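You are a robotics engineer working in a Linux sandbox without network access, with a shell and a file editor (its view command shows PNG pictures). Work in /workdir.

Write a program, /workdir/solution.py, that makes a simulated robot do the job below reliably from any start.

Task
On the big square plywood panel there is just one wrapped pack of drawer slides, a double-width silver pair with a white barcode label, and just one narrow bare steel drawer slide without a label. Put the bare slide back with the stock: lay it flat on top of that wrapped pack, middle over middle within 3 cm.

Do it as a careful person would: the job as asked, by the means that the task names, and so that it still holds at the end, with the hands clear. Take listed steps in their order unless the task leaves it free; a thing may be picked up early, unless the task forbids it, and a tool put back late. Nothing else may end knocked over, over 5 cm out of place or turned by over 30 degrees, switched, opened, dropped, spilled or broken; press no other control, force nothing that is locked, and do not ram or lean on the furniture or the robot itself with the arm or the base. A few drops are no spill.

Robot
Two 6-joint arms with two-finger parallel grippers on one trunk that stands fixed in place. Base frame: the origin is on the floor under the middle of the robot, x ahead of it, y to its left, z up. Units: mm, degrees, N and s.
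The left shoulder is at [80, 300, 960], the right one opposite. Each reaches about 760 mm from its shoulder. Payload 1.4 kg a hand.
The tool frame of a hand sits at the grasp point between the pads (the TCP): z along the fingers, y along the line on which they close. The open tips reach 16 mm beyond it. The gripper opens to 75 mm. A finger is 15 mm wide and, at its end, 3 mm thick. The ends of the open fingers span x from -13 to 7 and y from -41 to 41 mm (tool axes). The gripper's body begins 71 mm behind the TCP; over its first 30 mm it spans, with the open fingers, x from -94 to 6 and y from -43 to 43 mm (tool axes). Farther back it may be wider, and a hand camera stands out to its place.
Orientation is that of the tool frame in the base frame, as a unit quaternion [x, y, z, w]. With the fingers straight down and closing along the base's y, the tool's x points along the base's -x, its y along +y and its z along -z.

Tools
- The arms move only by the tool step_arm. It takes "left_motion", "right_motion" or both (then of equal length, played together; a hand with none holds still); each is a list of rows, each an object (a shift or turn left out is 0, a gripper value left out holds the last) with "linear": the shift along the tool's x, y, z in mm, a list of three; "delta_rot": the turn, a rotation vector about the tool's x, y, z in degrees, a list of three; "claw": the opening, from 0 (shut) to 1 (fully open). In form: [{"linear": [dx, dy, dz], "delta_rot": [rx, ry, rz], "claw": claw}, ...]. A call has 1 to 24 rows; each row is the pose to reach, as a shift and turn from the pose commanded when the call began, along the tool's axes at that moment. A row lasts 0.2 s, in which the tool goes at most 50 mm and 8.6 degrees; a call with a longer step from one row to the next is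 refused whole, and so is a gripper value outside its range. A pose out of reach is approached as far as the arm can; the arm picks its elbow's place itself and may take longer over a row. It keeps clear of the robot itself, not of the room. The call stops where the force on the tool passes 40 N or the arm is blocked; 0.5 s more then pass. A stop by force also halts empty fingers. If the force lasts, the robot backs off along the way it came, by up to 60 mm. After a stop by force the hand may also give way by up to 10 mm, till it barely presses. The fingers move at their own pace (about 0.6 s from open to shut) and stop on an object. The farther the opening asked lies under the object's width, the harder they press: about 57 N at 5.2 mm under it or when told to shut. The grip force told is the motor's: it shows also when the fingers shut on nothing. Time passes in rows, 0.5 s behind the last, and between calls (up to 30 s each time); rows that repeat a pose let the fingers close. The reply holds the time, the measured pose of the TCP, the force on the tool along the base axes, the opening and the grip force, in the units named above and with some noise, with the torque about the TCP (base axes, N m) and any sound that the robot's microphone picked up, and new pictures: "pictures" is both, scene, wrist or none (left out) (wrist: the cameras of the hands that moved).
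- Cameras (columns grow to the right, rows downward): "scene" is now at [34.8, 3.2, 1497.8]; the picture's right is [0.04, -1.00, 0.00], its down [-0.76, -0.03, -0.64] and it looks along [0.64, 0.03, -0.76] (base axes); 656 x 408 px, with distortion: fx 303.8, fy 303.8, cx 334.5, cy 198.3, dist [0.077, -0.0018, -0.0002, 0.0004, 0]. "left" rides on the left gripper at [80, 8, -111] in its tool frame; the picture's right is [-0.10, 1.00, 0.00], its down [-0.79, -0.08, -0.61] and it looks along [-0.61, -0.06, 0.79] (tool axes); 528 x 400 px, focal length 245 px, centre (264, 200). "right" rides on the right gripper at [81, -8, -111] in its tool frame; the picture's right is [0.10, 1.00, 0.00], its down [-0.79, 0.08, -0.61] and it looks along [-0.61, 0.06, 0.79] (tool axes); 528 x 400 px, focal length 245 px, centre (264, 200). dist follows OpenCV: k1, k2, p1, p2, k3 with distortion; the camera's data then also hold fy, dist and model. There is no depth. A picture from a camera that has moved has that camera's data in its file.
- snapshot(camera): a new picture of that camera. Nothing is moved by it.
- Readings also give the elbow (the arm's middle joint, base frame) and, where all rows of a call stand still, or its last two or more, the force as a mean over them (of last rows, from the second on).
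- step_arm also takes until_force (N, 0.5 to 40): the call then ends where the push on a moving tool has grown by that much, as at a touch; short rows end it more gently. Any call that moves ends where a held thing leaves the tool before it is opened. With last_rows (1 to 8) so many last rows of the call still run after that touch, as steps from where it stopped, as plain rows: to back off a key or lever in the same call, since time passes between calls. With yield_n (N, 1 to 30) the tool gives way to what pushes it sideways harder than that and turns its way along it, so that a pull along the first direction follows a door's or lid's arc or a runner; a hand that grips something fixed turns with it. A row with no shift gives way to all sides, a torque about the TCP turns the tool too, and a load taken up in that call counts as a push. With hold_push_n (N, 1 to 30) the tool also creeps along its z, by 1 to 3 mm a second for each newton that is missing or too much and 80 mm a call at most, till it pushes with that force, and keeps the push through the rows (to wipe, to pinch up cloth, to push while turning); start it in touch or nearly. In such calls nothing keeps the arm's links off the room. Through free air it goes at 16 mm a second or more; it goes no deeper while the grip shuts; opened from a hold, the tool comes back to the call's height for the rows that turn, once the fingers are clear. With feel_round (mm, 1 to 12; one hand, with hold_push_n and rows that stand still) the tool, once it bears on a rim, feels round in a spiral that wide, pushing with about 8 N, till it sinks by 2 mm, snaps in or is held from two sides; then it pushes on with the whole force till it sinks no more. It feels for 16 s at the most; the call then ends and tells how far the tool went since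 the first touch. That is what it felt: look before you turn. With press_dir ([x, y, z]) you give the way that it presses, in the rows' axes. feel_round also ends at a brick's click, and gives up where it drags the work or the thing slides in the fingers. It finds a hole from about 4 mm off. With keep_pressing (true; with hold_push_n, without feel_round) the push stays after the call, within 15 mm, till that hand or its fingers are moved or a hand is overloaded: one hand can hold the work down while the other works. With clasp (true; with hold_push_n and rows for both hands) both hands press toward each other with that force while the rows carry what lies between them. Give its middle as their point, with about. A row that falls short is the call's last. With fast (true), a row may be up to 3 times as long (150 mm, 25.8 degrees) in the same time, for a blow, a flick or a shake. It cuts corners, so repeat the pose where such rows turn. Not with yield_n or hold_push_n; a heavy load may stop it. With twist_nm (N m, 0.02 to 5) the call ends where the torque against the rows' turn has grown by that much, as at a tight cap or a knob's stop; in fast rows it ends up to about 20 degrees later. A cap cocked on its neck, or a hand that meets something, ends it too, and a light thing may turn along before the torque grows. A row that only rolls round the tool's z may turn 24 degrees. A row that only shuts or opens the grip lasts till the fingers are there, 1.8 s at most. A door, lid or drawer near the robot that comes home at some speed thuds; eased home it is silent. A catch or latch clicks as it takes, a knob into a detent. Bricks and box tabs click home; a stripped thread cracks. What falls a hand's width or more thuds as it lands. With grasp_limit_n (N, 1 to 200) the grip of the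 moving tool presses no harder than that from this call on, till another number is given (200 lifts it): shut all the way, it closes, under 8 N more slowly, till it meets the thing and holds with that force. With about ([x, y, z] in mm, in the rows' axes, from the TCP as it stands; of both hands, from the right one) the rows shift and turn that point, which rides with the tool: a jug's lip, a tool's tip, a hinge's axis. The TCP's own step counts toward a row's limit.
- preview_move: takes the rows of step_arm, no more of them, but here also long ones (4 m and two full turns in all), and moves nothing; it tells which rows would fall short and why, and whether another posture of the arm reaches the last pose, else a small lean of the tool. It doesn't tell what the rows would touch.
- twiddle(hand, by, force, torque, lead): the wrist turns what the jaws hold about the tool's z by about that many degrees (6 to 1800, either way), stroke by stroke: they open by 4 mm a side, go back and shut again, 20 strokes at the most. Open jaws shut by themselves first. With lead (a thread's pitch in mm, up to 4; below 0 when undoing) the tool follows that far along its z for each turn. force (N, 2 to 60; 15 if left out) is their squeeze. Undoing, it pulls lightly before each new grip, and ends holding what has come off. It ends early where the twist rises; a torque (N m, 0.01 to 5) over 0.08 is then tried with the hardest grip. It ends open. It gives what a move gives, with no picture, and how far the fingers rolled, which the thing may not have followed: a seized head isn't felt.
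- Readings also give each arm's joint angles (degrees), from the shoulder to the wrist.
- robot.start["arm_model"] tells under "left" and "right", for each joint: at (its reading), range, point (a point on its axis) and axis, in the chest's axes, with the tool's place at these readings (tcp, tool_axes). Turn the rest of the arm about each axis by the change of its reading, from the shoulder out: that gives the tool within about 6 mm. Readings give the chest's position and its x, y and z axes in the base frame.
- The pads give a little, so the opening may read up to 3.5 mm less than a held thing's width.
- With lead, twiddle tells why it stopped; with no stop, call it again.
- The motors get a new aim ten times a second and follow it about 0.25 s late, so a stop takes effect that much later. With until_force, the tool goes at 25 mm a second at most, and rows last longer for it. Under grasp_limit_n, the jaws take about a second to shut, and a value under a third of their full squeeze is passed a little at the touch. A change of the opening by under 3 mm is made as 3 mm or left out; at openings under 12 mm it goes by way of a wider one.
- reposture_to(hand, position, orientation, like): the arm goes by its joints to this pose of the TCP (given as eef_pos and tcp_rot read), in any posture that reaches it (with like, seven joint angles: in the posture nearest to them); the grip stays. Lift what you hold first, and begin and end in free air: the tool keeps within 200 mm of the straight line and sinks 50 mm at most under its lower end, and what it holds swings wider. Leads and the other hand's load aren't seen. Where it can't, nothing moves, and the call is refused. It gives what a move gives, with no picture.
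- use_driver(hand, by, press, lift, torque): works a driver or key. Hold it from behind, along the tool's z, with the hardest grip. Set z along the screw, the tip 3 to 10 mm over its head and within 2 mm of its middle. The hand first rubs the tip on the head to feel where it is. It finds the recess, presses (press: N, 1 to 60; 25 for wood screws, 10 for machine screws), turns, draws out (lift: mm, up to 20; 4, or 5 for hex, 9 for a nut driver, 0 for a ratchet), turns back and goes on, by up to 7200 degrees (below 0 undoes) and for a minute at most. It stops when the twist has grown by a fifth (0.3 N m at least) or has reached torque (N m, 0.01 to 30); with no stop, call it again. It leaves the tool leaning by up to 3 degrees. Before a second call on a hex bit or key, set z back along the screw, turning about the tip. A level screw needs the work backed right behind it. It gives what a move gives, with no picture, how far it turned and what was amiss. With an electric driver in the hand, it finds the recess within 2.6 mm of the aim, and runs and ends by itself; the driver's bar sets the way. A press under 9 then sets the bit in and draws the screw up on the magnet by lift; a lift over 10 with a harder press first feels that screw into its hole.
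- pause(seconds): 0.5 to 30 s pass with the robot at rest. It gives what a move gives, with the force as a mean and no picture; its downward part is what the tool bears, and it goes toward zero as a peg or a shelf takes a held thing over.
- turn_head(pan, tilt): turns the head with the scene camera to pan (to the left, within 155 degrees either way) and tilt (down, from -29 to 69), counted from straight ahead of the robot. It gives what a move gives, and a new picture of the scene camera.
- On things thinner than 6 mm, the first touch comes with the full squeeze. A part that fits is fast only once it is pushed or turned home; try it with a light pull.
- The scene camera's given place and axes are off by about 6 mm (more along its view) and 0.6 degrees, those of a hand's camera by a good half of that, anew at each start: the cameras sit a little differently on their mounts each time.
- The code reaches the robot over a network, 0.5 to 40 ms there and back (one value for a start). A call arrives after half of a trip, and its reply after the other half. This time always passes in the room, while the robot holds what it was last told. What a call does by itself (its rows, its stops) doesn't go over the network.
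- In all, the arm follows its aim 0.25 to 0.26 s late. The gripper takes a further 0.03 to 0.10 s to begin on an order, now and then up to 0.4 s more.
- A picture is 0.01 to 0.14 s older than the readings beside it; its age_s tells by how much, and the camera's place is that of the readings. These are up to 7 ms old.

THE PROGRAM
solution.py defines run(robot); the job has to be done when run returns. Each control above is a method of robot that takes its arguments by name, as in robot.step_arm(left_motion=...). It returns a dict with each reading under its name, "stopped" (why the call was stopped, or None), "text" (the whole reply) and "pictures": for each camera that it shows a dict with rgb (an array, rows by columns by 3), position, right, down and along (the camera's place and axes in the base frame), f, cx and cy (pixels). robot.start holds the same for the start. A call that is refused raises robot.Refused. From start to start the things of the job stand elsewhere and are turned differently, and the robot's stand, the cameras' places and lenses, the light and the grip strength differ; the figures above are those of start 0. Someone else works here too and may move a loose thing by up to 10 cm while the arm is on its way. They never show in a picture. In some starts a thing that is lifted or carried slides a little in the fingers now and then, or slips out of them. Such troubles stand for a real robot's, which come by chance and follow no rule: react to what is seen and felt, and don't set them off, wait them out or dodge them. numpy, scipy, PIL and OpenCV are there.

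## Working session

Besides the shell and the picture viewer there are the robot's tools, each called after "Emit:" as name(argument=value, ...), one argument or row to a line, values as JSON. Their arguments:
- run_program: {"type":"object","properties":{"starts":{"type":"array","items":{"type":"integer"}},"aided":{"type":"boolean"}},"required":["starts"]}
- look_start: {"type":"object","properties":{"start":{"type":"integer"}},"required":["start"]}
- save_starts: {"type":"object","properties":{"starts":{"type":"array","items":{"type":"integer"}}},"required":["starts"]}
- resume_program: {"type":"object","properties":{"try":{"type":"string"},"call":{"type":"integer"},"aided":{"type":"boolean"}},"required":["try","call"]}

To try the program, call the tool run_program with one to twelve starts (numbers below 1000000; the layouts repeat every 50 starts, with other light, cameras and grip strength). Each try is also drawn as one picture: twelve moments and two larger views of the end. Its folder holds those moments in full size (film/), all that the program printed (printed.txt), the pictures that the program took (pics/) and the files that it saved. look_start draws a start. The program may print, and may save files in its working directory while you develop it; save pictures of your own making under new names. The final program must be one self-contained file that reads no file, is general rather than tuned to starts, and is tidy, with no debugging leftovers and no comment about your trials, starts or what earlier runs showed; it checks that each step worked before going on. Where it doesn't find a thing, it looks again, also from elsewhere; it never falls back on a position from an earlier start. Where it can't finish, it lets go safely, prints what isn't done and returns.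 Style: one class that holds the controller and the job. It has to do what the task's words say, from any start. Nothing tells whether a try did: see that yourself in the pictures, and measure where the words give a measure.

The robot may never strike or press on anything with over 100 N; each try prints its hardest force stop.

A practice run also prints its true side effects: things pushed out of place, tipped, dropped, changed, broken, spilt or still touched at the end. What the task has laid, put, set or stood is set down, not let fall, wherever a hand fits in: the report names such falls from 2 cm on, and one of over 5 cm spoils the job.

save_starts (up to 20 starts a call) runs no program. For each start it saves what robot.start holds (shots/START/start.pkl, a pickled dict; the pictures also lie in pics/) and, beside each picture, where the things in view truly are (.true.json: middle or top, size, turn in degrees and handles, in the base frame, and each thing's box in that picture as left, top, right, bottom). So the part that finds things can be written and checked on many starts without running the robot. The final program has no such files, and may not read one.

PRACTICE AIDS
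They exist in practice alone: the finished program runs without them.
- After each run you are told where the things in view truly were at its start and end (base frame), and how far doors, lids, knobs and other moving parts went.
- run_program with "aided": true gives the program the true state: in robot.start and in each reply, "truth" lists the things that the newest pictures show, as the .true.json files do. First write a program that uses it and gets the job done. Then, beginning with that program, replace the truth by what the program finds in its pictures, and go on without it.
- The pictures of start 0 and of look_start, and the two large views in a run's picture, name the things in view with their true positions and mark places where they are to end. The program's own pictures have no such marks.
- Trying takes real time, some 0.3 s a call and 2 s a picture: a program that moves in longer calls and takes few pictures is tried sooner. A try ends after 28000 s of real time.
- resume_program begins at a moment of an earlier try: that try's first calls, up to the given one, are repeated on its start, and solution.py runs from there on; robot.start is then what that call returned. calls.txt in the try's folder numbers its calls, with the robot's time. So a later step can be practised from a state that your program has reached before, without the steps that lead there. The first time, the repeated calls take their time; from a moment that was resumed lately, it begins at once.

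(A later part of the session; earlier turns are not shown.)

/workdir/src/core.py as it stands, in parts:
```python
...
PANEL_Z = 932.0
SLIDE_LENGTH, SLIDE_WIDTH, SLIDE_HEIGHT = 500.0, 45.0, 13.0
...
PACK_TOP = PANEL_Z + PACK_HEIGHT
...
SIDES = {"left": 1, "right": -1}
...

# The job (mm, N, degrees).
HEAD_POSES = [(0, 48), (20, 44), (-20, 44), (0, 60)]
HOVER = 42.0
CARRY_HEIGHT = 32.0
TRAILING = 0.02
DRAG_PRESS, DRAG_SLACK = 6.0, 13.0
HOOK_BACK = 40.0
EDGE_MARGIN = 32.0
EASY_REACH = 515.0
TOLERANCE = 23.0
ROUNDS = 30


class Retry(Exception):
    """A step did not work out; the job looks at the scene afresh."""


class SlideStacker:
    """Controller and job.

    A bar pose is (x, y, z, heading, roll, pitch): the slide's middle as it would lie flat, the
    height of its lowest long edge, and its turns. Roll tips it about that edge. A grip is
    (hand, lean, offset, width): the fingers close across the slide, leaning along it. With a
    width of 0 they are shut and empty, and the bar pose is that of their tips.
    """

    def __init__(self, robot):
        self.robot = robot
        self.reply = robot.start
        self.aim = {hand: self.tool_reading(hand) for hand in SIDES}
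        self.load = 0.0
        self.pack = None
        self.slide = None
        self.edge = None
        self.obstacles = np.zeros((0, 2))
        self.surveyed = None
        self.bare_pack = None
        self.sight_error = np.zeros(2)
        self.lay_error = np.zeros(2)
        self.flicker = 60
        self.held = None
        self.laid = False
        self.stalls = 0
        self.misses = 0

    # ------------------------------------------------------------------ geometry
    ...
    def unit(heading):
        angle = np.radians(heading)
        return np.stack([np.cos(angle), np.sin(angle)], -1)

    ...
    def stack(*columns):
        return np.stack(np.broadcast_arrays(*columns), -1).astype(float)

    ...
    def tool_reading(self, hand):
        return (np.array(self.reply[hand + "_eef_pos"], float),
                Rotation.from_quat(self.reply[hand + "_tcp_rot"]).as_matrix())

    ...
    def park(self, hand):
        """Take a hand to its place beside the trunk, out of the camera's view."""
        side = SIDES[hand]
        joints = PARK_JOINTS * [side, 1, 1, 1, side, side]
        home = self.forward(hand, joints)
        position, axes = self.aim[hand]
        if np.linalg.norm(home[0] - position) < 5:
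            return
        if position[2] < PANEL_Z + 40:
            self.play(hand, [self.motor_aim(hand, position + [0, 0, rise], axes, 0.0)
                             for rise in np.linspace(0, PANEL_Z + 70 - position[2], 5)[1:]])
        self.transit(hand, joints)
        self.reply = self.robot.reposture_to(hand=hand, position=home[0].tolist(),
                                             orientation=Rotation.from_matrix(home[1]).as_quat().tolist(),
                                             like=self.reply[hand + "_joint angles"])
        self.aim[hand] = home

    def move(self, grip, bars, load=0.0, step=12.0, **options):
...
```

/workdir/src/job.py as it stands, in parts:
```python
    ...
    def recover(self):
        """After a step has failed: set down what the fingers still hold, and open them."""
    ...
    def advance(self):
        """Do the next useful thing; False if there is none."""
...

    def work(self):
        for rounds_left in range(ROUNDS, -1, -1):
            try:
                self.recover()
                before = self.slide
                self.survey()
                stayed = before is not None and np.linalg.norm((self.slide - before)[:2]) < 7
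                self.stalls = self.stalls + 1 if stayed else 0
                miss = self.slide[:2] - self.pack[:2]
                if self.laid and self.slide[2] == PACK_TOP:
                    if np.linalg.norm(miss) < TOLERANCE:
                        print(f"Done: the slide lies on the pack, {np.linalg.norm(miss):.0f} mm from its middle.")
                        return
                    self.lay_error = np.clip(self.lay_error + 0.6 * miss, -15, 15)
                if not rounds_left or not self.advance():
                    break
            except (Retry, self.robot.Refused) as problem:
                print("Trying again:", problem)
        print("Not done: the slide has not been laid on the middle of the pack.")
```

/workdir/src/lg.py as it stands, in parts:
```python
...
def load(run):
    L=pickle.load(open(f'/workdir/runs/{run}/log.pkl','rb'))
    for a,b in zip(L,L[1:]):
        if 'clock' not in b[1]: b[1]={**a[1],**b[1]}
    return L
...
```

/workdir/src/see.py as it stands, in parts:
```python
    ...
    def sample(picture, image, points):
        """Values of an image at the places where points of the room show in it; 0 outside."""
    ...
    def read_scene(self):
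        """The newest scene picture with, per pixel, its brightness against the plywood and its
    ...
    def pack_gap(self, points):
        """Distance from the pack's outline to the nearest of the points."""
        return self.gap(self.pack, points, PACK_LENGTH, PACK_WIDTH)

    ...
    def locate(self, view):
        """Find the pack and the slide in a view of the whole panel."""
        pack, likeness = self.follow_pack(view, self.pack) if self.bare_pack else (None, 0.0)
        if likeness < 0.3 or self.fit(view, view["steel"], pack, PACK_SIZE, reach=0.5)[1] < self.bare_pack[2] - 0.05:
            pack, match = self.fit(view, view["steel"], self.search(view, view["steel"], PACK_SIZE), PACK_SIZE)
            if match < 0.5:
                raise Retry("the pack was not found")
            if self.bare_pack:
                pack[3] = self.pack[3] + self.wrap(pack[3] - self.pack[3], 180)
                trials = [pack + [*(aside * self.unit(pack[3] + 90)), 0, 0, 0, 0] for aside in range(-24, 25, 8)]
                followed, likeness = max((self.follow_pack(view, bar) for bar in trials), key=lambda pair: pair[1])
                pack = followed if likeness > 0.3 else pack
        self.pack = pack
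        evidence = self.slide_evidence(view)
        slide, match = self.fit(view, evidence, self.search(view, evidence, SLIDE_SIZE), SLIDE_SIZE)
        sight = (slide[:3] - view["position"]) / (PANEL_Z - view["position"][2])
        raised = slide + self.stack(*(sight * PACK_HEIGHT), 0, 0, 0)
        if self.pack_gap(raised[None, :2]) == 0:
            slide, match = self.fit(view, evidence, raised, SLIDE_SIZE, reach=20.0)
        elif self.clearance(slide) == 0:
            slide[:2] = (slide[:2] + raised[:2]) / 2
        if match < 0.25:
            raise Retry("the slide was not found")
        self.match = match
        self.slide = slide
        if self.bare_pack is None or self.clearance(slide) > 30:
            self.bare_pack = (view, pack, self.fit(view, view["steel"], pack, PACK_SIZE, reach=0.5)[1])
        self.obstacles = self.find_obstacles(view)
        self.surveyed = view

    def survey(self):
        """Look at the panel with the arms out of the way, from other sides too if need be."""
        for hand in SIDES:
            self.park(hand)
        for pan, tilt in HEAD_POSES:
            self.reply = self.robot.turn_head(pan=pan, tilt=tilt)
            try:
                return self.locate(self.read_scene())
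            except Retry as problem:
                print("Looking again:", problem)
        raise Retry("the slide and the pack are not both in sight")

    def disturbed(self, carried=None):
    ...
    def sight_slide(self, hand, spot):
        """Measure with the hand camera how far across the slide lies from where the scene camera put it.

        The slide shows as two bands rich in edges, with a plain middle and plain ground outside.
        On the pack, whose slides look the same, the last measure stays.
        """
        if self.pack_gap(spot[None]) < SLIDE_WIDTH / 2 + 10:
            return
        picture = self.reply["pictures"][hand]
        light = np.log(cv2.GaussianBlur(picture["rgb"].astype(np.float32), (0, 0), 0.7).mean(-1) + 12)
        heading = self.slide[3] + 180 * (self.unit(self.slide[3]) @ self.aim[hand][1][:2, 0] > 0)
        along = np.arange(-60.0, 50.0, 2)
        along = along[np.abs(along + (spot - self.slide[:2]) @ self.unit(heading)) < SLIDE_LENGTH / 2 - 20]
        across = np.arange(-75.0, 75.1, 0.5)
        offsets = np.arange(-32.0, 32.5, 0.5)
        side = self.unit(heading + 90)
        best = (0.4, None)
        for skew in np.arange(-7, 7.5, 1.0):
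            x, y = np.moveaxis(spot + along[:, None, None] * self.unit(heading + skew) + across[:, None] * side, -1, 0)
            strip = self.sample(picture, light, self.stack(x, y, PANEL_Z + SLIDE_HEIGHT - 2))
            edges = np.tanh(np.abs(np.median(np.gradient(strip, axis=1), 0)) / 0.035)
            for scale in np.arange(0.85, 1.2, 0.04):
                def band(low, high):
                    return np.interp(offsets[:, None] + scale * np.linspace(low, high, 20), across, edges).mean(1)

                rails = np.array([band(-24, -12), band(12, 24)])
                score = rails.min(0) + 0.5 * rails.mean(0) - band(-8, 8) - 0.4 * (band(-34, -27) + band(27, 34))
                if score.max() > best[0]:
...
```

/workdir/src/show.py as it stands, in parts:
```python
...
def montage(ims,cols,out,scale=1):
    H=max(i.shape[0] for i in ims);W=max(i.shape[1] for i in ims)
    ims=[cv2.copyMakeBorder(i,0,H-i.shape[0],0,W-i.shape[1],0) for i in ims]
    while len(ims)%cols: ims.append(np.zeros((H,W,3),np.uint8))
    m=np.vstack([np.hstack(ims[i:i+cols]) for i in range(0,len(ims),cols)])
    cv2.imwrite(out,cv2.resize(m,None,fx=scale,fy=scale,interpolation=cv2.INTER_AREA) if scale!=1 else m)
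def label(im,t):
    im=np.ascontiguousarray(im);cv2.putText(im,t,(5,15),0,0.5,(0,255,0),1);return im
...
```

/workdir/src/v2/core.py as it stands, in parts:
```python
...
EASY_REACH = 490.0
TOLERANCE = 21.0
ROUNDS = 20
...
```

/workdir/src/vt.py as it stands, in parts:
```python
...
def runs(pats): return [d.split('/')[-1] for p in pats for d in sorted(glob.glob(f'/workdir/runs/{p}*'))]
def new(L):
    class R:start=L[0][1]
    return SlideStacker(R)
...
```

Emit:
run_program(
  starts=[76,77,78,81,83,89],
  aided=true,
)

```text
start 76: the program ran to its end; ended at 137 s after 64 calls; force stops 0; side effects: none; picture: runs/022_start76/film.png
truly, at the start (base frame, mm): drawer slide middle [387.0, -209.0, 938.0], turned 90.0 degrees; wrapped drawer slide pack middle [561.0, -39.0, 939.0], turned 78.0 degrees; slide inner rail middle [387.0, -214.0, 942.0], slid to -0.0 (shut 0.0, open 240.0); slide middle rail middle [387.0, -209.0, 936.0], slid to 0.0 (shut 0.0, open 240.0); tape measure middle [600.0, -500.0, 965.0], turned 90.0 degrees
truly, at the end (base frame, mm): drawer slide middle [580.0, -41.0, 953.0], turned 75.0 degrees; wrapped drawer slide pack middle [595.0, -43.0, 939.0], turned 77.0 degrees; tape measure middle [600.0, -500.0, 965.0], turned 90.0 degrees
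truly, parts that move: slide inner rail slides from 0 (shut) to 240 (open) mm: -0 at the start, -0 to -0 on the way, 0 at the end; slide middle rail slides from 0 (shut) to 240 (open) mm: 0 at the start, 0 to 0 on the way, 0 at the end
S [396 -207 932  90] m0.74 e68 gap 52 miss [-171 -167] TRUE [-174 -170] z938 t0 yaw12 abs[9 1]
 hover n-1 w[0 0]/0.74
MOVED ('pack', 0, 60, 0)
 plan 16.0 lay ('right', 35, 0) 0 [570 -36  78 -16] 
 hover n2716 w[0 0]/0.74
Trying again: something on the panel has been moved
S [395 -208 932  90] m0.72 e67 gap 82 miss [-204 -163] TRUE [-208 -166] z938 t0 yaw13 abs[8 0]
 plan 22.0 lay ('right', 35, 0) 0 [604 -41  77 -24] 
 hover n0 w[-8  0]/0.78
Trying again: stopped in row 9 (right hand): the held thing left the tool; the commanded pose is now the measured one
S [470 -142 932  82] m0.65 e142 gap 25 miss [-130 -97] TRUE [-133 -99] z938 t0 yaw5 abs[8 0]
 plan 20.0 lay ('right', 35, 0) 0 [603 -42  77 -22] DRAG [-19.8   2.6]
 hover n0 w[-5  0]/0.90
 over n0 foot 978 z 994
S [582 -43 947 74] m0.86 e256 gap 0 miss [-18  1] TRUE [-15  2] z953 t0 yaw-2 abs[2 -2]
Done: the slide lies on the pack, 18 mm from its middle.

start 77: the program ran to its end; ended at 110 s after 52 calls; force stops 0; side effects: none; picture: runs/022_start77/film.png
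truly, at the start (base frame, mm): drawer slide middle [397.0, -188.0, 938.0], turned 90.0 degrees; wrapped drawer slide pack middle [576.0, -6.0, 939.0], turned -86.0 degrees; slide inner rail middle [397.0, -193.0, 942.0], slid to -0.0 (shut 0.0, open 240.0); slide middle rail middle [397.0, -188.0, 936.0], slid to -0.0 (shut 0.0, open 240.0); tape measure middle [650.0, -350.0, 965.0], turned 90.0 degrees
truly, at the end (base frame, mm): drawer slide middle [607.0, -3.0, 953.0], turned 92.0 degrees; wrapped drawer slide pack middle [609.0, -8.0, 939.0], turned -89.0 degrees
truly, parts that move: slide inner rail slides from 0 (shut) to 240 (open) mm: -0 at the start, -0 to -0 on the way, 0 at the end; slide middle rail slides from 0 (shut) to 240 (open) mm: -0 at the start, -0 to -0 on the way, 0 at the end
S [405 -186 932  90] m0.81 e26 gap 103 miss [-177 -179] TRUE [-179 -182] z938 t0 yaw-4 abs[8 1]
 hover n-1 w[0 0]/0.81
MOVED ('pack', 40, 50, 1)
 plan 22.0 lay ('right', -30, 0) 0 [586  -3 -85  22] DRAG [25.  0.]
 hover n-1 w[-11   0]/1.05
Trying again: stopped in row 10 (right hand): the held thing left the tool; the commanded pose is now the measured one
S [411 -189 932  90] m0.77 e32 gap 136 miss [-203 -180] TRUE [-207 -180] z938 t0 yaw-1 abs[9 -1]
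 plan 26.0 lay ('right', 35, 0) 0 [619  -5  91 -30] DRAG [20.   0.3]
 hover n0 w[-8  0]/0.86
 over n0 foot 950 z 977
S [612 -4 947 93] m0.91 e235 gap 0 miss [-3 4] TRUE [-2 5] z953 t0 yaw1 abs[5 -1]
Done: the slide lies on the pack, 5 mm from its middle.

start 78: the program ran to its end; ended at 128 s after 63 calls; force stops 0; side effects: none; picture: runs/022_start78/film.png
truly, at the start (base frame, mm): drawer slide middle [397.0, -298.0, 938.0], turned 90.0 degrees; wrapped drawer slide pack middle [548.0, 18.0, 939.0], turned -90.0 degrees; slide inner rail middle [397.0, -303.0, 942.0], slid to -0.0 (shut 0.0, open 240.0); slide middle rail middle [397.0, -298.0, 936.0], slid to -0.0 (shut 0.0, open 240.0); tape measure middle [600.0, -400.0, 965.0], turned 90.0 degrees
truly, at the end (base frame, mm): drawer slide middle [531.0, 19.0, 953.0], turned 89.0 degrees; wrapped drawer slide pack middle [556.0, 17.0, 939.0], turned -91.0 degrees; tape measure middle [600.0, -400.0, 965.0], turned 90.0 degrees
truly, parts that move: slide inner rail slides from 0 (shut) to 240 (open) mm: -0 at the start, -0 to -0 on the way, 0 at the end; slide middle rail slides from 0 (shut) to 240 (open) mm: -0 at the start, -0 to -0 on the way, 0 at the end
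S [394 -285 932  89] m0.62 e73 gap 78 miss [-150 -308] TRUE [-151 -316] z938 t0 yaw0 abs[-2 12]
 hover n-1 w[0 0]/0.62
MOVED ('slide', 0, 35, 0)
 plan 22.0 lay ('right', 30, 0) 0 [547  28  89 -24] 
 hover n758 w[0 0]/0.62
Trying again: something on the panel has been moved
S [409 -290 932  90] m0.73 e88 gap 65 miss [-135 -312] TRUE [-137 -315] z938 t0 yaw0 abs[-1 6]
 plan 23.0 lay ('right', 20, 0) 0 [547  28  89 -30] 
 hover n0 w[2 0]/0.72
Trying again: stopped in row 3 (right hand): the held thing left the tool; the commanded pose is now the measured one
S [532 26 947 87] m0.91 e214 gap 0 miss [-12  4] TRUE [-11  6] z953 t0 yaw-2 abs[-4 2]
 plan 39.0 lay ('left', -30, 0) -4 [544  22  89  -6] DRAG [-109.9    3.9]
 hover n0 w[2 0]/0.91
 over n0 foot 979 z 992
S [530 22 947 89] m0.93 e212 gap 0 miss [-22  1] TRUE [-25  2] z953 t0 yaw0 abs[0 3]
Done: the slide lies on the pack, 22 mm from its middle.

start 81: the program ran to its end; ended at 103 s after 46 calls; force stops 0; side effects: none; picture: runs/022_start81/film.png
truly, at the start (base frame, mm): drawer slide middle [460.0, -151.0, 938.0], turned 90.0 degrees; wrapped drawer slide pack middle [585.0, 88.0, 939.0], turned -82.0 degrees; tape measure middle [600.0, -400.0, 965.0], turned 90.0 degrees; slide inner rail middle [460.0, -156.0, 942.0], slid to -0.0 (shut 0.0, open 240.0); slide middle rail middle [460.0, -151.0, 936.0], slid to 0.0 (shut 0.0, open 240.0)
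truly, at the end (base frame, mm): drawer slide middle [548.0, 88.0, 953.0], turned 103.0 degrees; wrapped drawer slide pack middle [547.0, 83.0, 939.0], turned -77.0 degrees; tape measure middle [600.0, -400.0, 965.0], turned 90.0 degrees
truly, parts that move: slide inner rail slides from 0 (shut) to 240 (open) mm: -0 at the start, -0 to -0 on the way, 0 at the end; slide middle rail slides from 0 (shut) to 240 (open) mm: 0 at the start, 0 to 0 on the way, 0 at the end
S [471 -138 932  90] m0.62 e140 gap 53 miss [-124 -236] TRUE [-125 -239] z938 t0 yaw-8 abs[11 12]
 hover n-1 w[0 0]/0.62
MOVED ('pack', 0, -55, 0)
 plan 34.0 lay ('right', 35, 0) 0 [598 102  97 -42] 
 hover n2917 w[0 0]/0.62
Trying again: something on the panel has been moved
S [471 -137 932  90] m0.63 e140 gap 14 miss [-85 -230] TRUE [-87 -234] z938 t0 yaw-13 abs[11 13]
 plan 28.0 lay ('right', -30, 0) 0 [559  97 -76  32] DRAG [-35.   -0.2]
 hover n0 w[-11   0]/1.00
 over n0 foot 966 z 991
S [556 94 947 104] m0.88 e230 gap 0 miss [0 2] TRUE [1 5] z953 t0 yaw0 abs[8 6]
Done: the slide lies on the pack, 2 mm from its middle.

start 83: the program ran to its end; ended at 100 s after 47 calls; force stops 0; side effects: none; picture: runs/022_start83/film.png
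truly, at the start (base frame, mm): drawer slide middle [437.0, -77.0, 938.0], turned 90.0 degrees; wrapped drawer slide pack middle [593.0, -1.0, 939.0], turned 99.0 degrees; slide middle rail middle [437.0, -77.0, 936.0], slid to 0.0 (shut 0.0, open 240.0); slide inner rail middle [437.0, -82.0, 942.0], slid to -0.0 (shut 0.0, open 240.0); tape measure middle [650.0, -450.0, 965.0], turned 90.0 degrees
truly, at the end (base frame, mm): drawer slide middle [586.0, -2.0, 953.0], turned 101.0 degrees; wrapped drawer slide pack middle [593.0, -1.0, 939.0], turned 99.0 degrees
truly, parts that move: slide middle rail slides from 0 (shut) to 240 (open) mm: 0 at the start, 0 to 0 on the way, 0 at the end; slide inner rail slides from 0 (shut) to 240 (open) mm: -0 at the start, -0 to -0 on the way, 0 at the end
S [452 -79 932 89] m0.74 e70 gap 67 miss [-163 -82] TRUE [-156 -76] z938 t0 yaw-9 abs[15 -2]
 hover n-1 w[0 0]/0.74
MOVED ('slide', 0, 62, 0)
 plan 29.0 lay ('right', 25, 0) 0 [619   4  99 -38] 
 hover n2354 w[0 0]/0.74
Trying again: something on the panel has been moved
S [521 -67 932 91] m0.72 e138 gap 7 miss [-95 -70] TRUE [-93 -72] z938 t0 yaw-6 abs[21 5]
 plan 29.0 lay ('right', -30, 0) 0 [618   4 -80  34] DRAG [-40.   -1.3]
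 hover n0 w[-23  -1]/1.21
 over n0 foot 979 z 1003
S [609  0 947 100] m0.96 e228 gap 0 miss [-6 -2] TRUE [-7 -1] z953 t0 yaw2 abs[23 2]
Done: the slide lies on the pack, 7 mm from its middle.

start 89: the program ran to its end; ended at 130 s after 61 calls; force stops 0; side effects: none; picture: runs/022_start89/film.png
truly, at the start (base frame, mm): drawer slide middle [375.0, -136.0, 938.0], turned 90.0 degrees; wrapped drawer slide pack middle [592.0, 86.0, 939.0], turned -93.0 degrees; slide inner rail middle [375.0, -141.0, 942.0], slid to -0.0 (shut 0.0, open 240.0); slide middle rail middle [375.0, -136.0, 936.0], slid to 0.0 (shut 0.0, open 240.0); tape measure middle [600.0, -400.0, 965.0], turned 90.0 degrees
truly, at the end (base frame, mm): drawer slide middle [547.0, 104.0, 953.0], turned 81.0 degrees; wrapped drawer slide pack middle [547.0, 95.0, 939.0], turned -97.0 degrees; tape measure middle [600.0, -400.0, 965.0], turned 90.0 degrees
truly, parts that move: slide inner rail slides from 0 (shut) to 240 (open) mm: -0 at the start, -0 to -0 on the way, 0 at the end; slide middle rail slides from 0 (shut) to 240 (open) mm: 0 at the start, 0 to 0 on the way, 0 at the end
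S [373 -135 932  89] m0.78 e55 gap 137 miss [-219 -217] TRUE [-217 -222] z938 t0 yaw3 abs[-1 0]
 hover n-1 w[0 0]/0.78
MOVED ('pack', -30, -60, 1)
 plan 22.0 lay ('left', 35, 0) 0 [597  86 -93  24] 
 hover n-1 w[-1  0]/0.91
 over n1829 foot 979 z 997
S [363 -135 932  88] m0.78 e45 gap 83 miss [-184 -227] TRUE [-182 -228] z938 t0 yaw6 abs[-1 -2]
 plan 15.0 lay ('left', 35, 0) 0 [550  97 -97  14] DRAG [10.  -0.3]
 hover n0 w[-1  0]/0.84
 over n0 foot 978 z 995
S [543 99 947 80] m0.90 e227 gap 0 miss [-3 6] TRUE [0 9] z953 t0 yaw-2 abs[-3 -4]
Done: the slide lies on the pack, 7 mm from its middle.
```

```bash
cd /workdir/src; cat > d5.py <<'EOF'
from vt import *
ims=[]
for run in runs(['01','02']):
    try: L=load(run)
    except Exception: continue
    j=new(L);last=None
    for i,(t,r,x) in enumerate(L):
        if t=='hover' and x and x.get('pack') is not None and r.get('pictures'):
            j.slide,j.pack=x['slide'],x['pack'];g=x['grip'];h=g[0]
            spot=j.slide[:2]+g[2]*j.unit(x['bar'][3])
            if j.pack_gap(spot[None])>=32.5: continue
            if last is not None and np.linalg.norm(last-j.slide)<12: continue
            last=j.slide
            j.reply=r;j.aim[h]=x['aim'];p=r['pictures'][h]
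            heading=j.slide[3]+180*(j.unit(j.slide[3])@j.aim[h][1][:2,0]>0)
            al=np.arange(-80,80,0.5);ac=np.arange(-75,75.1,0.5)
            xy=spot+al[::-1,None,None]*j.unit(heading)+ac[:,None]*j.unit(heading+90)
            pts=j.stack(xy[...,0],xy[...,1],j.slide[2]+11)
            im=np.dstack([j.sample(p,p['rgb'][...,k].astype(float),pts) for k in (2,1,0)]).astype(np.uint8).copy()
            for o in(-22.5,22.5): im[::8,int((o+75)*2)]=(0,0,255)
            ims.append(label(im,f"{run[:3]}_{run[9:]} {h[0]} r{x['bar'][4]:.0f} z{j.slide[2]:.0f}"))
print(len(ims));montage(ims,5,'/workdir/pics/m.png',1.0)
EOF
python d5.py
```

```text
12
```

View /workdir/pics/m.png

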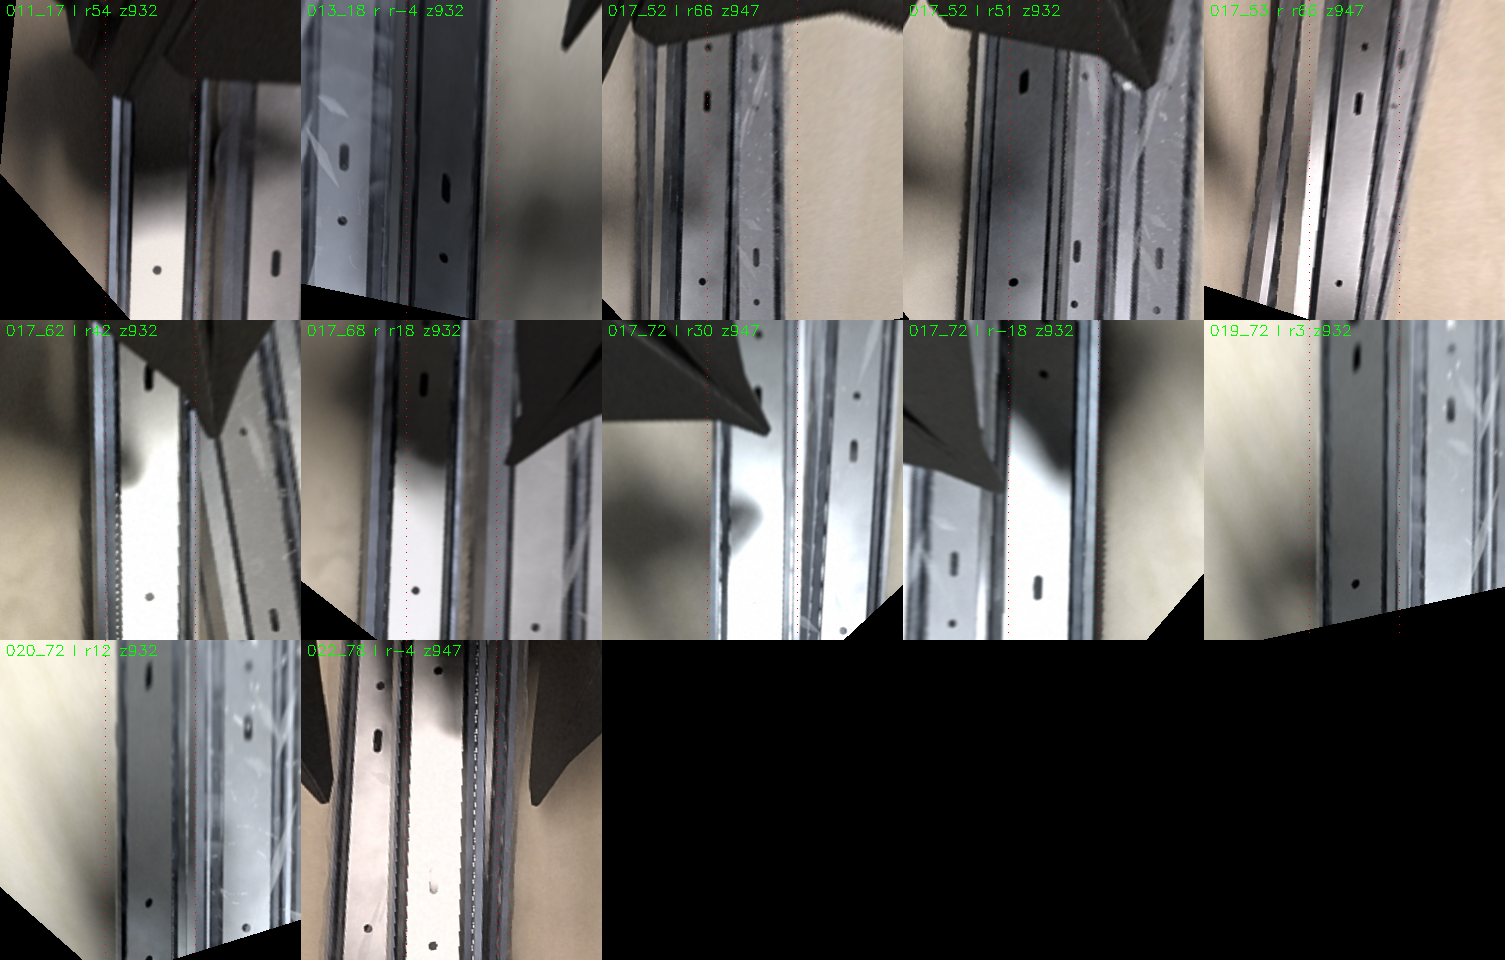

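```bash
cd /workdir/src; python - <<'EOF'
s=open('see.py').read();c=open('core.py').read()
def rep(t,a,b):
    assert t.count(a)==1,(t.count(a),a)
    return t.replace(a,b)
s=rep(s,'''        On the pack, whose slides look the same, the last measure stays.
        """
        if self.pack_gap(spot[None]) < SLIDE_WIDTH / 2 + 10:
            return
''','''        At the pack, whose slides look the same, it is sought only near the last measure.
        """
''')
s=rep(s,'''        offsets = np.arange(-32.0, 32.5, 0.5)
        side = self.unit(heading + 90)
''','''        side = self.unit(heading + 90)
        offsets = np.arange(-32.0, 32.5, 0.5)
        if self.pack_gap(spot[None]) < SLIDE_WIDTH / 2 + 10:
            offsets = self.sight_error @ side + np.arange(-13.0, 13.5, 0.5)
''')
s=rep(s,"self.stack(x, y, PANEL_Z + SLIDE_HEIGHT - 2)","self.stack(x, y, self.slide[2] + SLIDE_HEIGHT - 2)")
c=rep(c,"TOLERANCE = 23.0","TOLERANCE = 21.0")
open('see.py','w').write(s);open('core.py','w').write(c)
d=open('d5.py').read()
d=d.replace("            if j.pack_gap(spot[None])>=32.5: continue\n","""            j.reply=r;j.aim[h]=x['aim'];prior=j.sight_error.copy();j.sight_slide(h,spot);got=j.sight_error.copy()
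            if j.pack_gap(spot[None])>=32.5: continue
            j.sight_error=prior.copy()
""").replace("            for o in(-22.5,22.5): im[::8,int((o+75)*2)]=(0,0,255)\n","""            side=j.unit(heading+90);im[::8,int((prior@side+75)*2)]=(0,0,255);im[:,int((got@side+75)*2)]=(0,200,0)
""").replace("z{j.slide[2]:.0f}","z{j.slide[2]:.0f} {j.match:.2f}")
open('d5.py','w').write(d)
EOF
python d5.py
```

```text
12
```

View /workdir/pics/m.png

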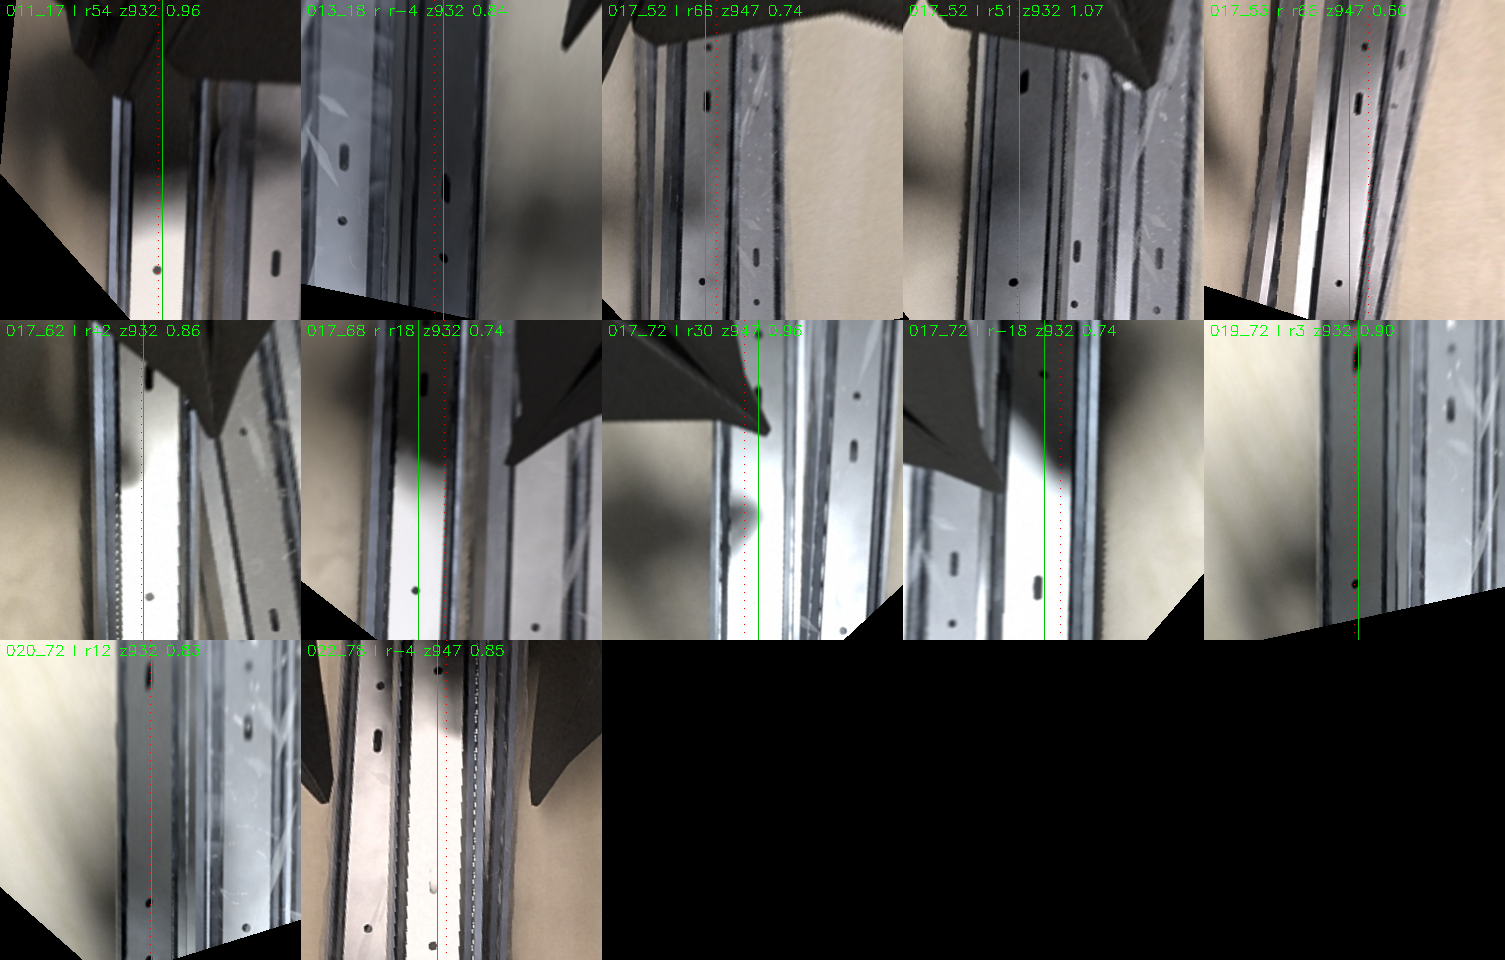

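```bash
cd /workdir/src; python - <<'EOF'
c=open('core.py').read();j=open('job.py').read();s=open('see.py').read()
def rep(t,a,b):
    assert t.count(a)==1,(t.count(a),a)
    return t.replace(a,b)
c=rep(c,'''class Retry(Exception):
    """A step did not work out; the job looks at the scene afresh."""


''','')
c=rep(c,'''    """Controller and job.

    A bar pose''','''    """Controller and job.

    The job goes in rounds: park the arms, find the slide and the pack, and do the next useful
    thing. A step that does not work out raises RuntimeError, and the next round looks afresh.

    A bar pose''')
a=c.index('# The job (mm');b=c.index('class SlideStacker')
c=c[:a]+'''# The job (mm, N, degrees).
HEAD_POSES = [(0, 48), (20, 44), (-20, 44), (0, 60), (8, 38), (-8, 54)]
HOVER = 42.0          # height of the fingertips for the last look before they go down
CARRY_HEIGHT = 32.0   # height of the carried slide over the pack
TRAILING = 0.02       # share of its way by which the soft arm stays behind
DRAG_PRESS = 6.0      # push of the fingertips on a slide that they draw along
DRAG_SLACK = 13.0     # way that they go before it follows
HOOK_BACK = 40.0      # how far behind its middle they go down to hook it
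EDGE_MARGIN = 32.0    # least distance of its middle from the panel's front edge
EASY_REACH = 515.0    # x up to which a hand can take it from straight above
TOLERANCE = 21.0      # middle to middle, leaving room for the error of the camera
ROUNDS = 30


'''+c[b:]
c=rep(c,'''        self.aim = {hand: self.tool_reading(hand) for hand in SIDES}
        self.load = 0.0
        self.pack = None
        self.slide = None
        self.edge = None
        self.obstacles = np.zeros((0, 2))
        self.surveyed = None
        self.bare_pack = None
        self.sight_error = np.zeros(2)
        self.lay_error = np.zeros(2)
        self.flicker = 60
        self.held = None
        self.laid = False
        self.stalls = 0
        self.misses = 0
''','''        self.aim = {hand: self.tool_reading(hand) for hand in SIDES}  # commanded poses
        self.load = 0.0                    # weight that the command makes up for
        self.held = None                   # grip with which the slide is held
        self.pack = None                   # bar pose
        self.slide = None                  # bar pose
        self.edge = None                   # the panel's front edge, x = offset + slope * y
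        self.obstacles = np.zeros((0, 2))
        self.surveyed = None               # view of the last survey
        self.bare_pack = None              # view, pose and match of the pack with nothing on it
        self.sight_error = np.zeros(2)     # from the scene camera's places to those of the hands
        self.lay_error = np.zeros(2)       # how far off its aim the slide comes to lie
        self.flicker = 60                  # pixels that may change without anything having moved
        self.laid = False                  # whether the slide was last set down on the pack
        self.stalls = 0                    # rounds for which the slide has stayed where it is
        self.misses = 0                    # grips that missed it
''')
c=rep(c,'''        self.reply = self.robot.reposture_to(hand=hand, position=home[0].tolist(),
                                             orientation=Rotation.from_matrix(home[1]).as_quat().tolist(),
                                             like=self.reply[hand + "_joint angles"])
        self.aim[hand] = home
''','''        with contextlib.suppress(self.robot.Refused):
            self.reply = self.robot.reposture_to(hand=hand, position=home[0].tolist(),
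                                                 orientation=Rotation.from_matrix(home[1]).as_quat().tolist(),
                                                 like=self.reply[hand + "_joint angles"])
            self.aim[hand] = home
''')
s=rep(s,'''        """Look at the panel with the arms out of the way, from other sides too if need be."""
        for hand in SIDES:
            self.park(hand)
        for pan, tilt in HEAD_POSES:
            self.reply = self.robot.turn_head(pan=pan, tilt=tilt)
            try:
                return self.locate(self.read_scene())
            except Retry as problem:
                print("Looking again:", problem)
        raise Retry("the slide and the pack are not both in sight")
''','''        """Look at the panel with the arms out of the way, in other directions too; whether both things were found."""
        for hand in SIDES:
            self.park(hand)
        for pan, tilt in 2 * HEAD_POSES:
            self.reply = self.robot.turn_head(pan=pan, tilt=tilt)
            try:
                self.locate(self.read_scene())
                return True
            except Retry as problem:
                print("Looking again:", problem)
        return False
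''')
s=rep(s,'''        self.match = match
        self.slide = slide
''','''        self.match = match
        stayed = self.slide is not None and np.linalg.norm((slide - self.slide)[:2]) < 7
        self.stalls = self.stalls + 1 if stayed else 0
        self.slide = slide
''')
a=j.index('    def work(')
j=j[:a]+'''    def work(self):
        """Go on till the slide has been set down and is seen to lie on the middle of the pack."""
        for rounds_left in range(ROUNDS, -1, -1):
            try:
                self.recover()
                if not self.survey():
                    print("Not done: the slide and the pack are not both to be found.")
                    return
                miss = self.slide[:2] - self.pack[:2]
                if self.laid and self.slide[2] == PACK_TOP:
                    if np.linalg.norm(miss) < TOLERANCE:
                        print(f"Done: the slide lies on the pack, {np.linalg.norm(miss):.0f} mm from its middle.")
                        return
                    self.lay_error = np.clip(self.lay_error + 0.6 * miss, -15, 15)
                if not rounds_left or not self.advance():
                    break
            except (Retry, self.robot.Refused) as problem:
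                print("Trying again:", problem)
        print("Not done: the slide has not been laid on the middle of the pack.")
'''
c,s,j=(t.replace('Retry','RuntimeError') for t in (c,s,j))
open('core.py','w').write(c);open('job.py','w').write(j);open('see.py','w').write(s)
EOF
sed -i 's/Retry/RuntimeError/g' drop.py v3.py c6.py
cat > build.py <<'EOF'
import re
t=''.join(open(f'/workdir/src/{n}.py').read() for n in('core','see','job'))
t=''.join(l for l in t.splitlines(True) if not re.match(r'\s*self\.(note\(|tell\(|match = |count = )',l))
t+='\n\ndef run(robot):\n    SlideStacker(robot).work()\n'
open('/workdir/solution.py','w').write(t)
print(len(t.splitlines()),[(i+1,len(l)) for i,l in enumerate(t.splitlines()) if len(l)>120])
EOF
python build.py; python -m pyflakes ../solution.py 2>&1 | head; sed -n '/the job$/,$p' ../solution.py
```

```text
910 [(29, 122), (192, 121), (312, 121), (614, 126)]
python3.13: No module named pyflakes
    # ------------------------------------------------------------------ the job

    def reach_over(self, grip, bar, opening):
        """Bring the empty hand over a bar pose on the slide; gives the trim that lands it there."""
        hand = grip[0]
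        high = self.tool_pose(grip, self.hover(grip, bar, HOVER + 45))
        self.transit(hand, np.clip(self.joints(hand, *high)[0], JOINT_LOW, JOINT_HIGH), claw=opening / 75.0)
        trim = self.settle(grip, self.hover(grip, bar, HOVER), pictures="both")
        moved = self.disturbed()
        if not moved:
            self.sight_slide(hand, self.slide[:2] + grip[2] * self.unit(bar[3]))
        if moved:
            raise RuntimeError("something on the panel has been moved")
        return trim * [1, 1, 0, 1, 1, 1]

    def take(self, grip, bar):
        """Grip the slide; gives how far from the bar pose the readings put it."""
        self.touch_down(grip, bar + self.reach_over(grip, bar, 75.0))
        self.set_fingers(grip[0], 0.0)
        self.held, self.laid = grip, False
        if abs(self.reply[grip[0] + "_grip_width"] - SLIDE_WIDTH) > 3.5:
            self.misses += 1
            raise RuntimeError("the fingers missed the slide")
        return (self.bar_reading(grip, bar) - bar) * [1, 1, 0, 1, 0, 0]

    def let_go(self, hand):
        """Open the fingers a little, so that the slide settles flat, and draw them out along themselves."""
        self.set_fingers(hand, max(55.0, min(self.reply[hand + "_grip_width"] + 8, 75.0)))
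        self.held, self.load = None, 0.0
        position, axes = self.aim[hand]
        away = np.array([0, 0, 1.0]) - axes[:, 2]
        away /= np.linalg.norm(away)
        self.play(hand, [self.motor_aim(hand, position + way * away, axes, 0.0) for way in (15, 30, 45, 65)], step=10.0)

    def shift(self, grip, start, goal):
        """Move the slide to a better place on the panel."""
        error = self.take(grip, start)
        way = np.linspace(start, goal, int(np.linalg.norm((goal - start)[:2]) / 15) + 2) + error
        way[:, 2] = start[2]
        way[:-1] = [self.off_edge(bar) for bar in way[:-1]]
        way = np.array([self.hover(grip, bar, 16) for bar in way])
        load = SLIDE_WEIGHT * 250 / (250 + abs(grip[2]))
        self.move(grip, way[:1], load, step=8.0)
        self.move(grip, way[1:], load, step=16.0)
        trim = self.settle(grip, way[-1], load) * [1, 1, 0, 1, 1, 1]
        self.touch_down(grip, goal + error + trim)
        self.let_go(grip[0])

    def lay(self, grip, start, goal):
        """Carry the slide over the pack and set it down there; back to its place if the pack has gone."""
        error = self.take(grip, start)
        way = self.route(grip, start + error, goal + error)
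        lift = np.argmax(way[:, 2] > way[-1, 2] - 1) + 1
        self.move(grip, way[1:lift], SLIDE_WEIGHT, step=10.0)
        self.move(grip, way[lift:], SLIDE_WEIGHT, step=30.0, pictures="scene")
        if not self.holding(grip[0]):
            raise RuntimeError("the slide has left the fingers")
        moved = self.disturbed(way[-1] - error)
        if moved:
            self.move(grip, way[lift - 1:-1][::-1], SLIDE_WEIGHT, step=30.0)
            self.touch_down(grip, start + error)
        else:
            self.touch_down(grip, goal + error)
            self.laid = self.holding(grip[0])
        self.let_go(grip[0])

    def drag(self, way):
        """Draw the slide across itself by way with the shut fingertips."""
        forward = way / np.linalg.norm(way)
        for tips, lead in self.drag_holds(forward):
            travel = self.slide[:2] + way + lead * forward - tips[:2]
            found = self.pointer(np.array([tips, tips + [*travel, 0]]))
            if found:
                break
        else:
            raise RuntimeError("the slide is out of reach")
        grip, bar = found
        command = self.touch_down(grip, bar + self.reach_over(grip, bar, 0.0))
        self.laid = False
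        end = self.bar_reading(grip, bar)[:2] + travel
        if lead < 0:
            command[:2] += min(HOOK_BACK - 5, travel @ forward) * forward
            self.move(grip, command, self.load, step=8.0)
        self.move(grip, command, -DRAG_PRESS, step=20.0)
        for _ in range(3):
            rest = end - self.bar_reading(grip, bar)[:2]
            if rest @ forward < 4:
                break
            command[:2] += rest
            self.move(grip, command, -DRAG_PRESS, step=8.0)
        bar[:3] = self.bar_reading(grip, bar)[:3]
        self.move(grip, [bar, bar + [0, 0, 25, 0, 0, 0], self.hover(grip, bar, 60)], 0.0, step=20.0)

    def recover(self):
        """After a step has failed: set down what the fingers still hold, and open them."""
        grip, self.load = self.held, 0.0
        if grip is None:
            return
        if self.holding(grip[0]):
            bar = self.bar_reading(grip, self.slide)
            bar[2], bar[5] = min(bar[2], PANEL_Z), 0
            with contextlib.suppress(RuntimeError):
                self.touch_down(grip, bar)
        self.let_go(grip[0])

    def advance(self):
        """Do the next useful thing; False if there is none."""
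        cost, step = self.plan()
        way = self.drag_way()
        awkward = step is not None and abs(step[2][4]) >= 8 and self.slide[2] < PACK_TOP and not self.stalls
        if way is not None and (step is None or (awkward and np.linalg.norm(way) >= 20)):
            self.drag(way)
        elif step is not None:
            step[0](*step[1:])
        return way is not None or step is not None

    def work(self):
        """Go on till the slide has been set down and is seen to lie on the middle of the pack."""
        for rounds_left in range(ROUNDS, -1, -1):
            try:
                self.recover()
                if not self.survey():
                    print("Not done: the slide and the pack are not both to be found.")
                    return
                miss = self.slide[:2] - self.pack[:2]
                if self.laid and self.slide[2] == PACK_TOP:
                    if np.linalg.norm(miss) < TOLERANCE:
                        print(f"Done: the slide lies on the pack, {np.linalg.norm(miss):.0f} mm from its middle.")
                        return
                    self.lay_error = np.clip(self.lay_error + 0.6 * miss, -15, 15)
                if not rounds_left or not self.advance():
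                    break
            except (RuntimeError, self.robot.Refused) as problem:
                print("Trying again:", problem)
        print("Not done: the slide has not been laid on the middle of the pack.")


def run(robot):
    SlideStacker(robot).work()
```

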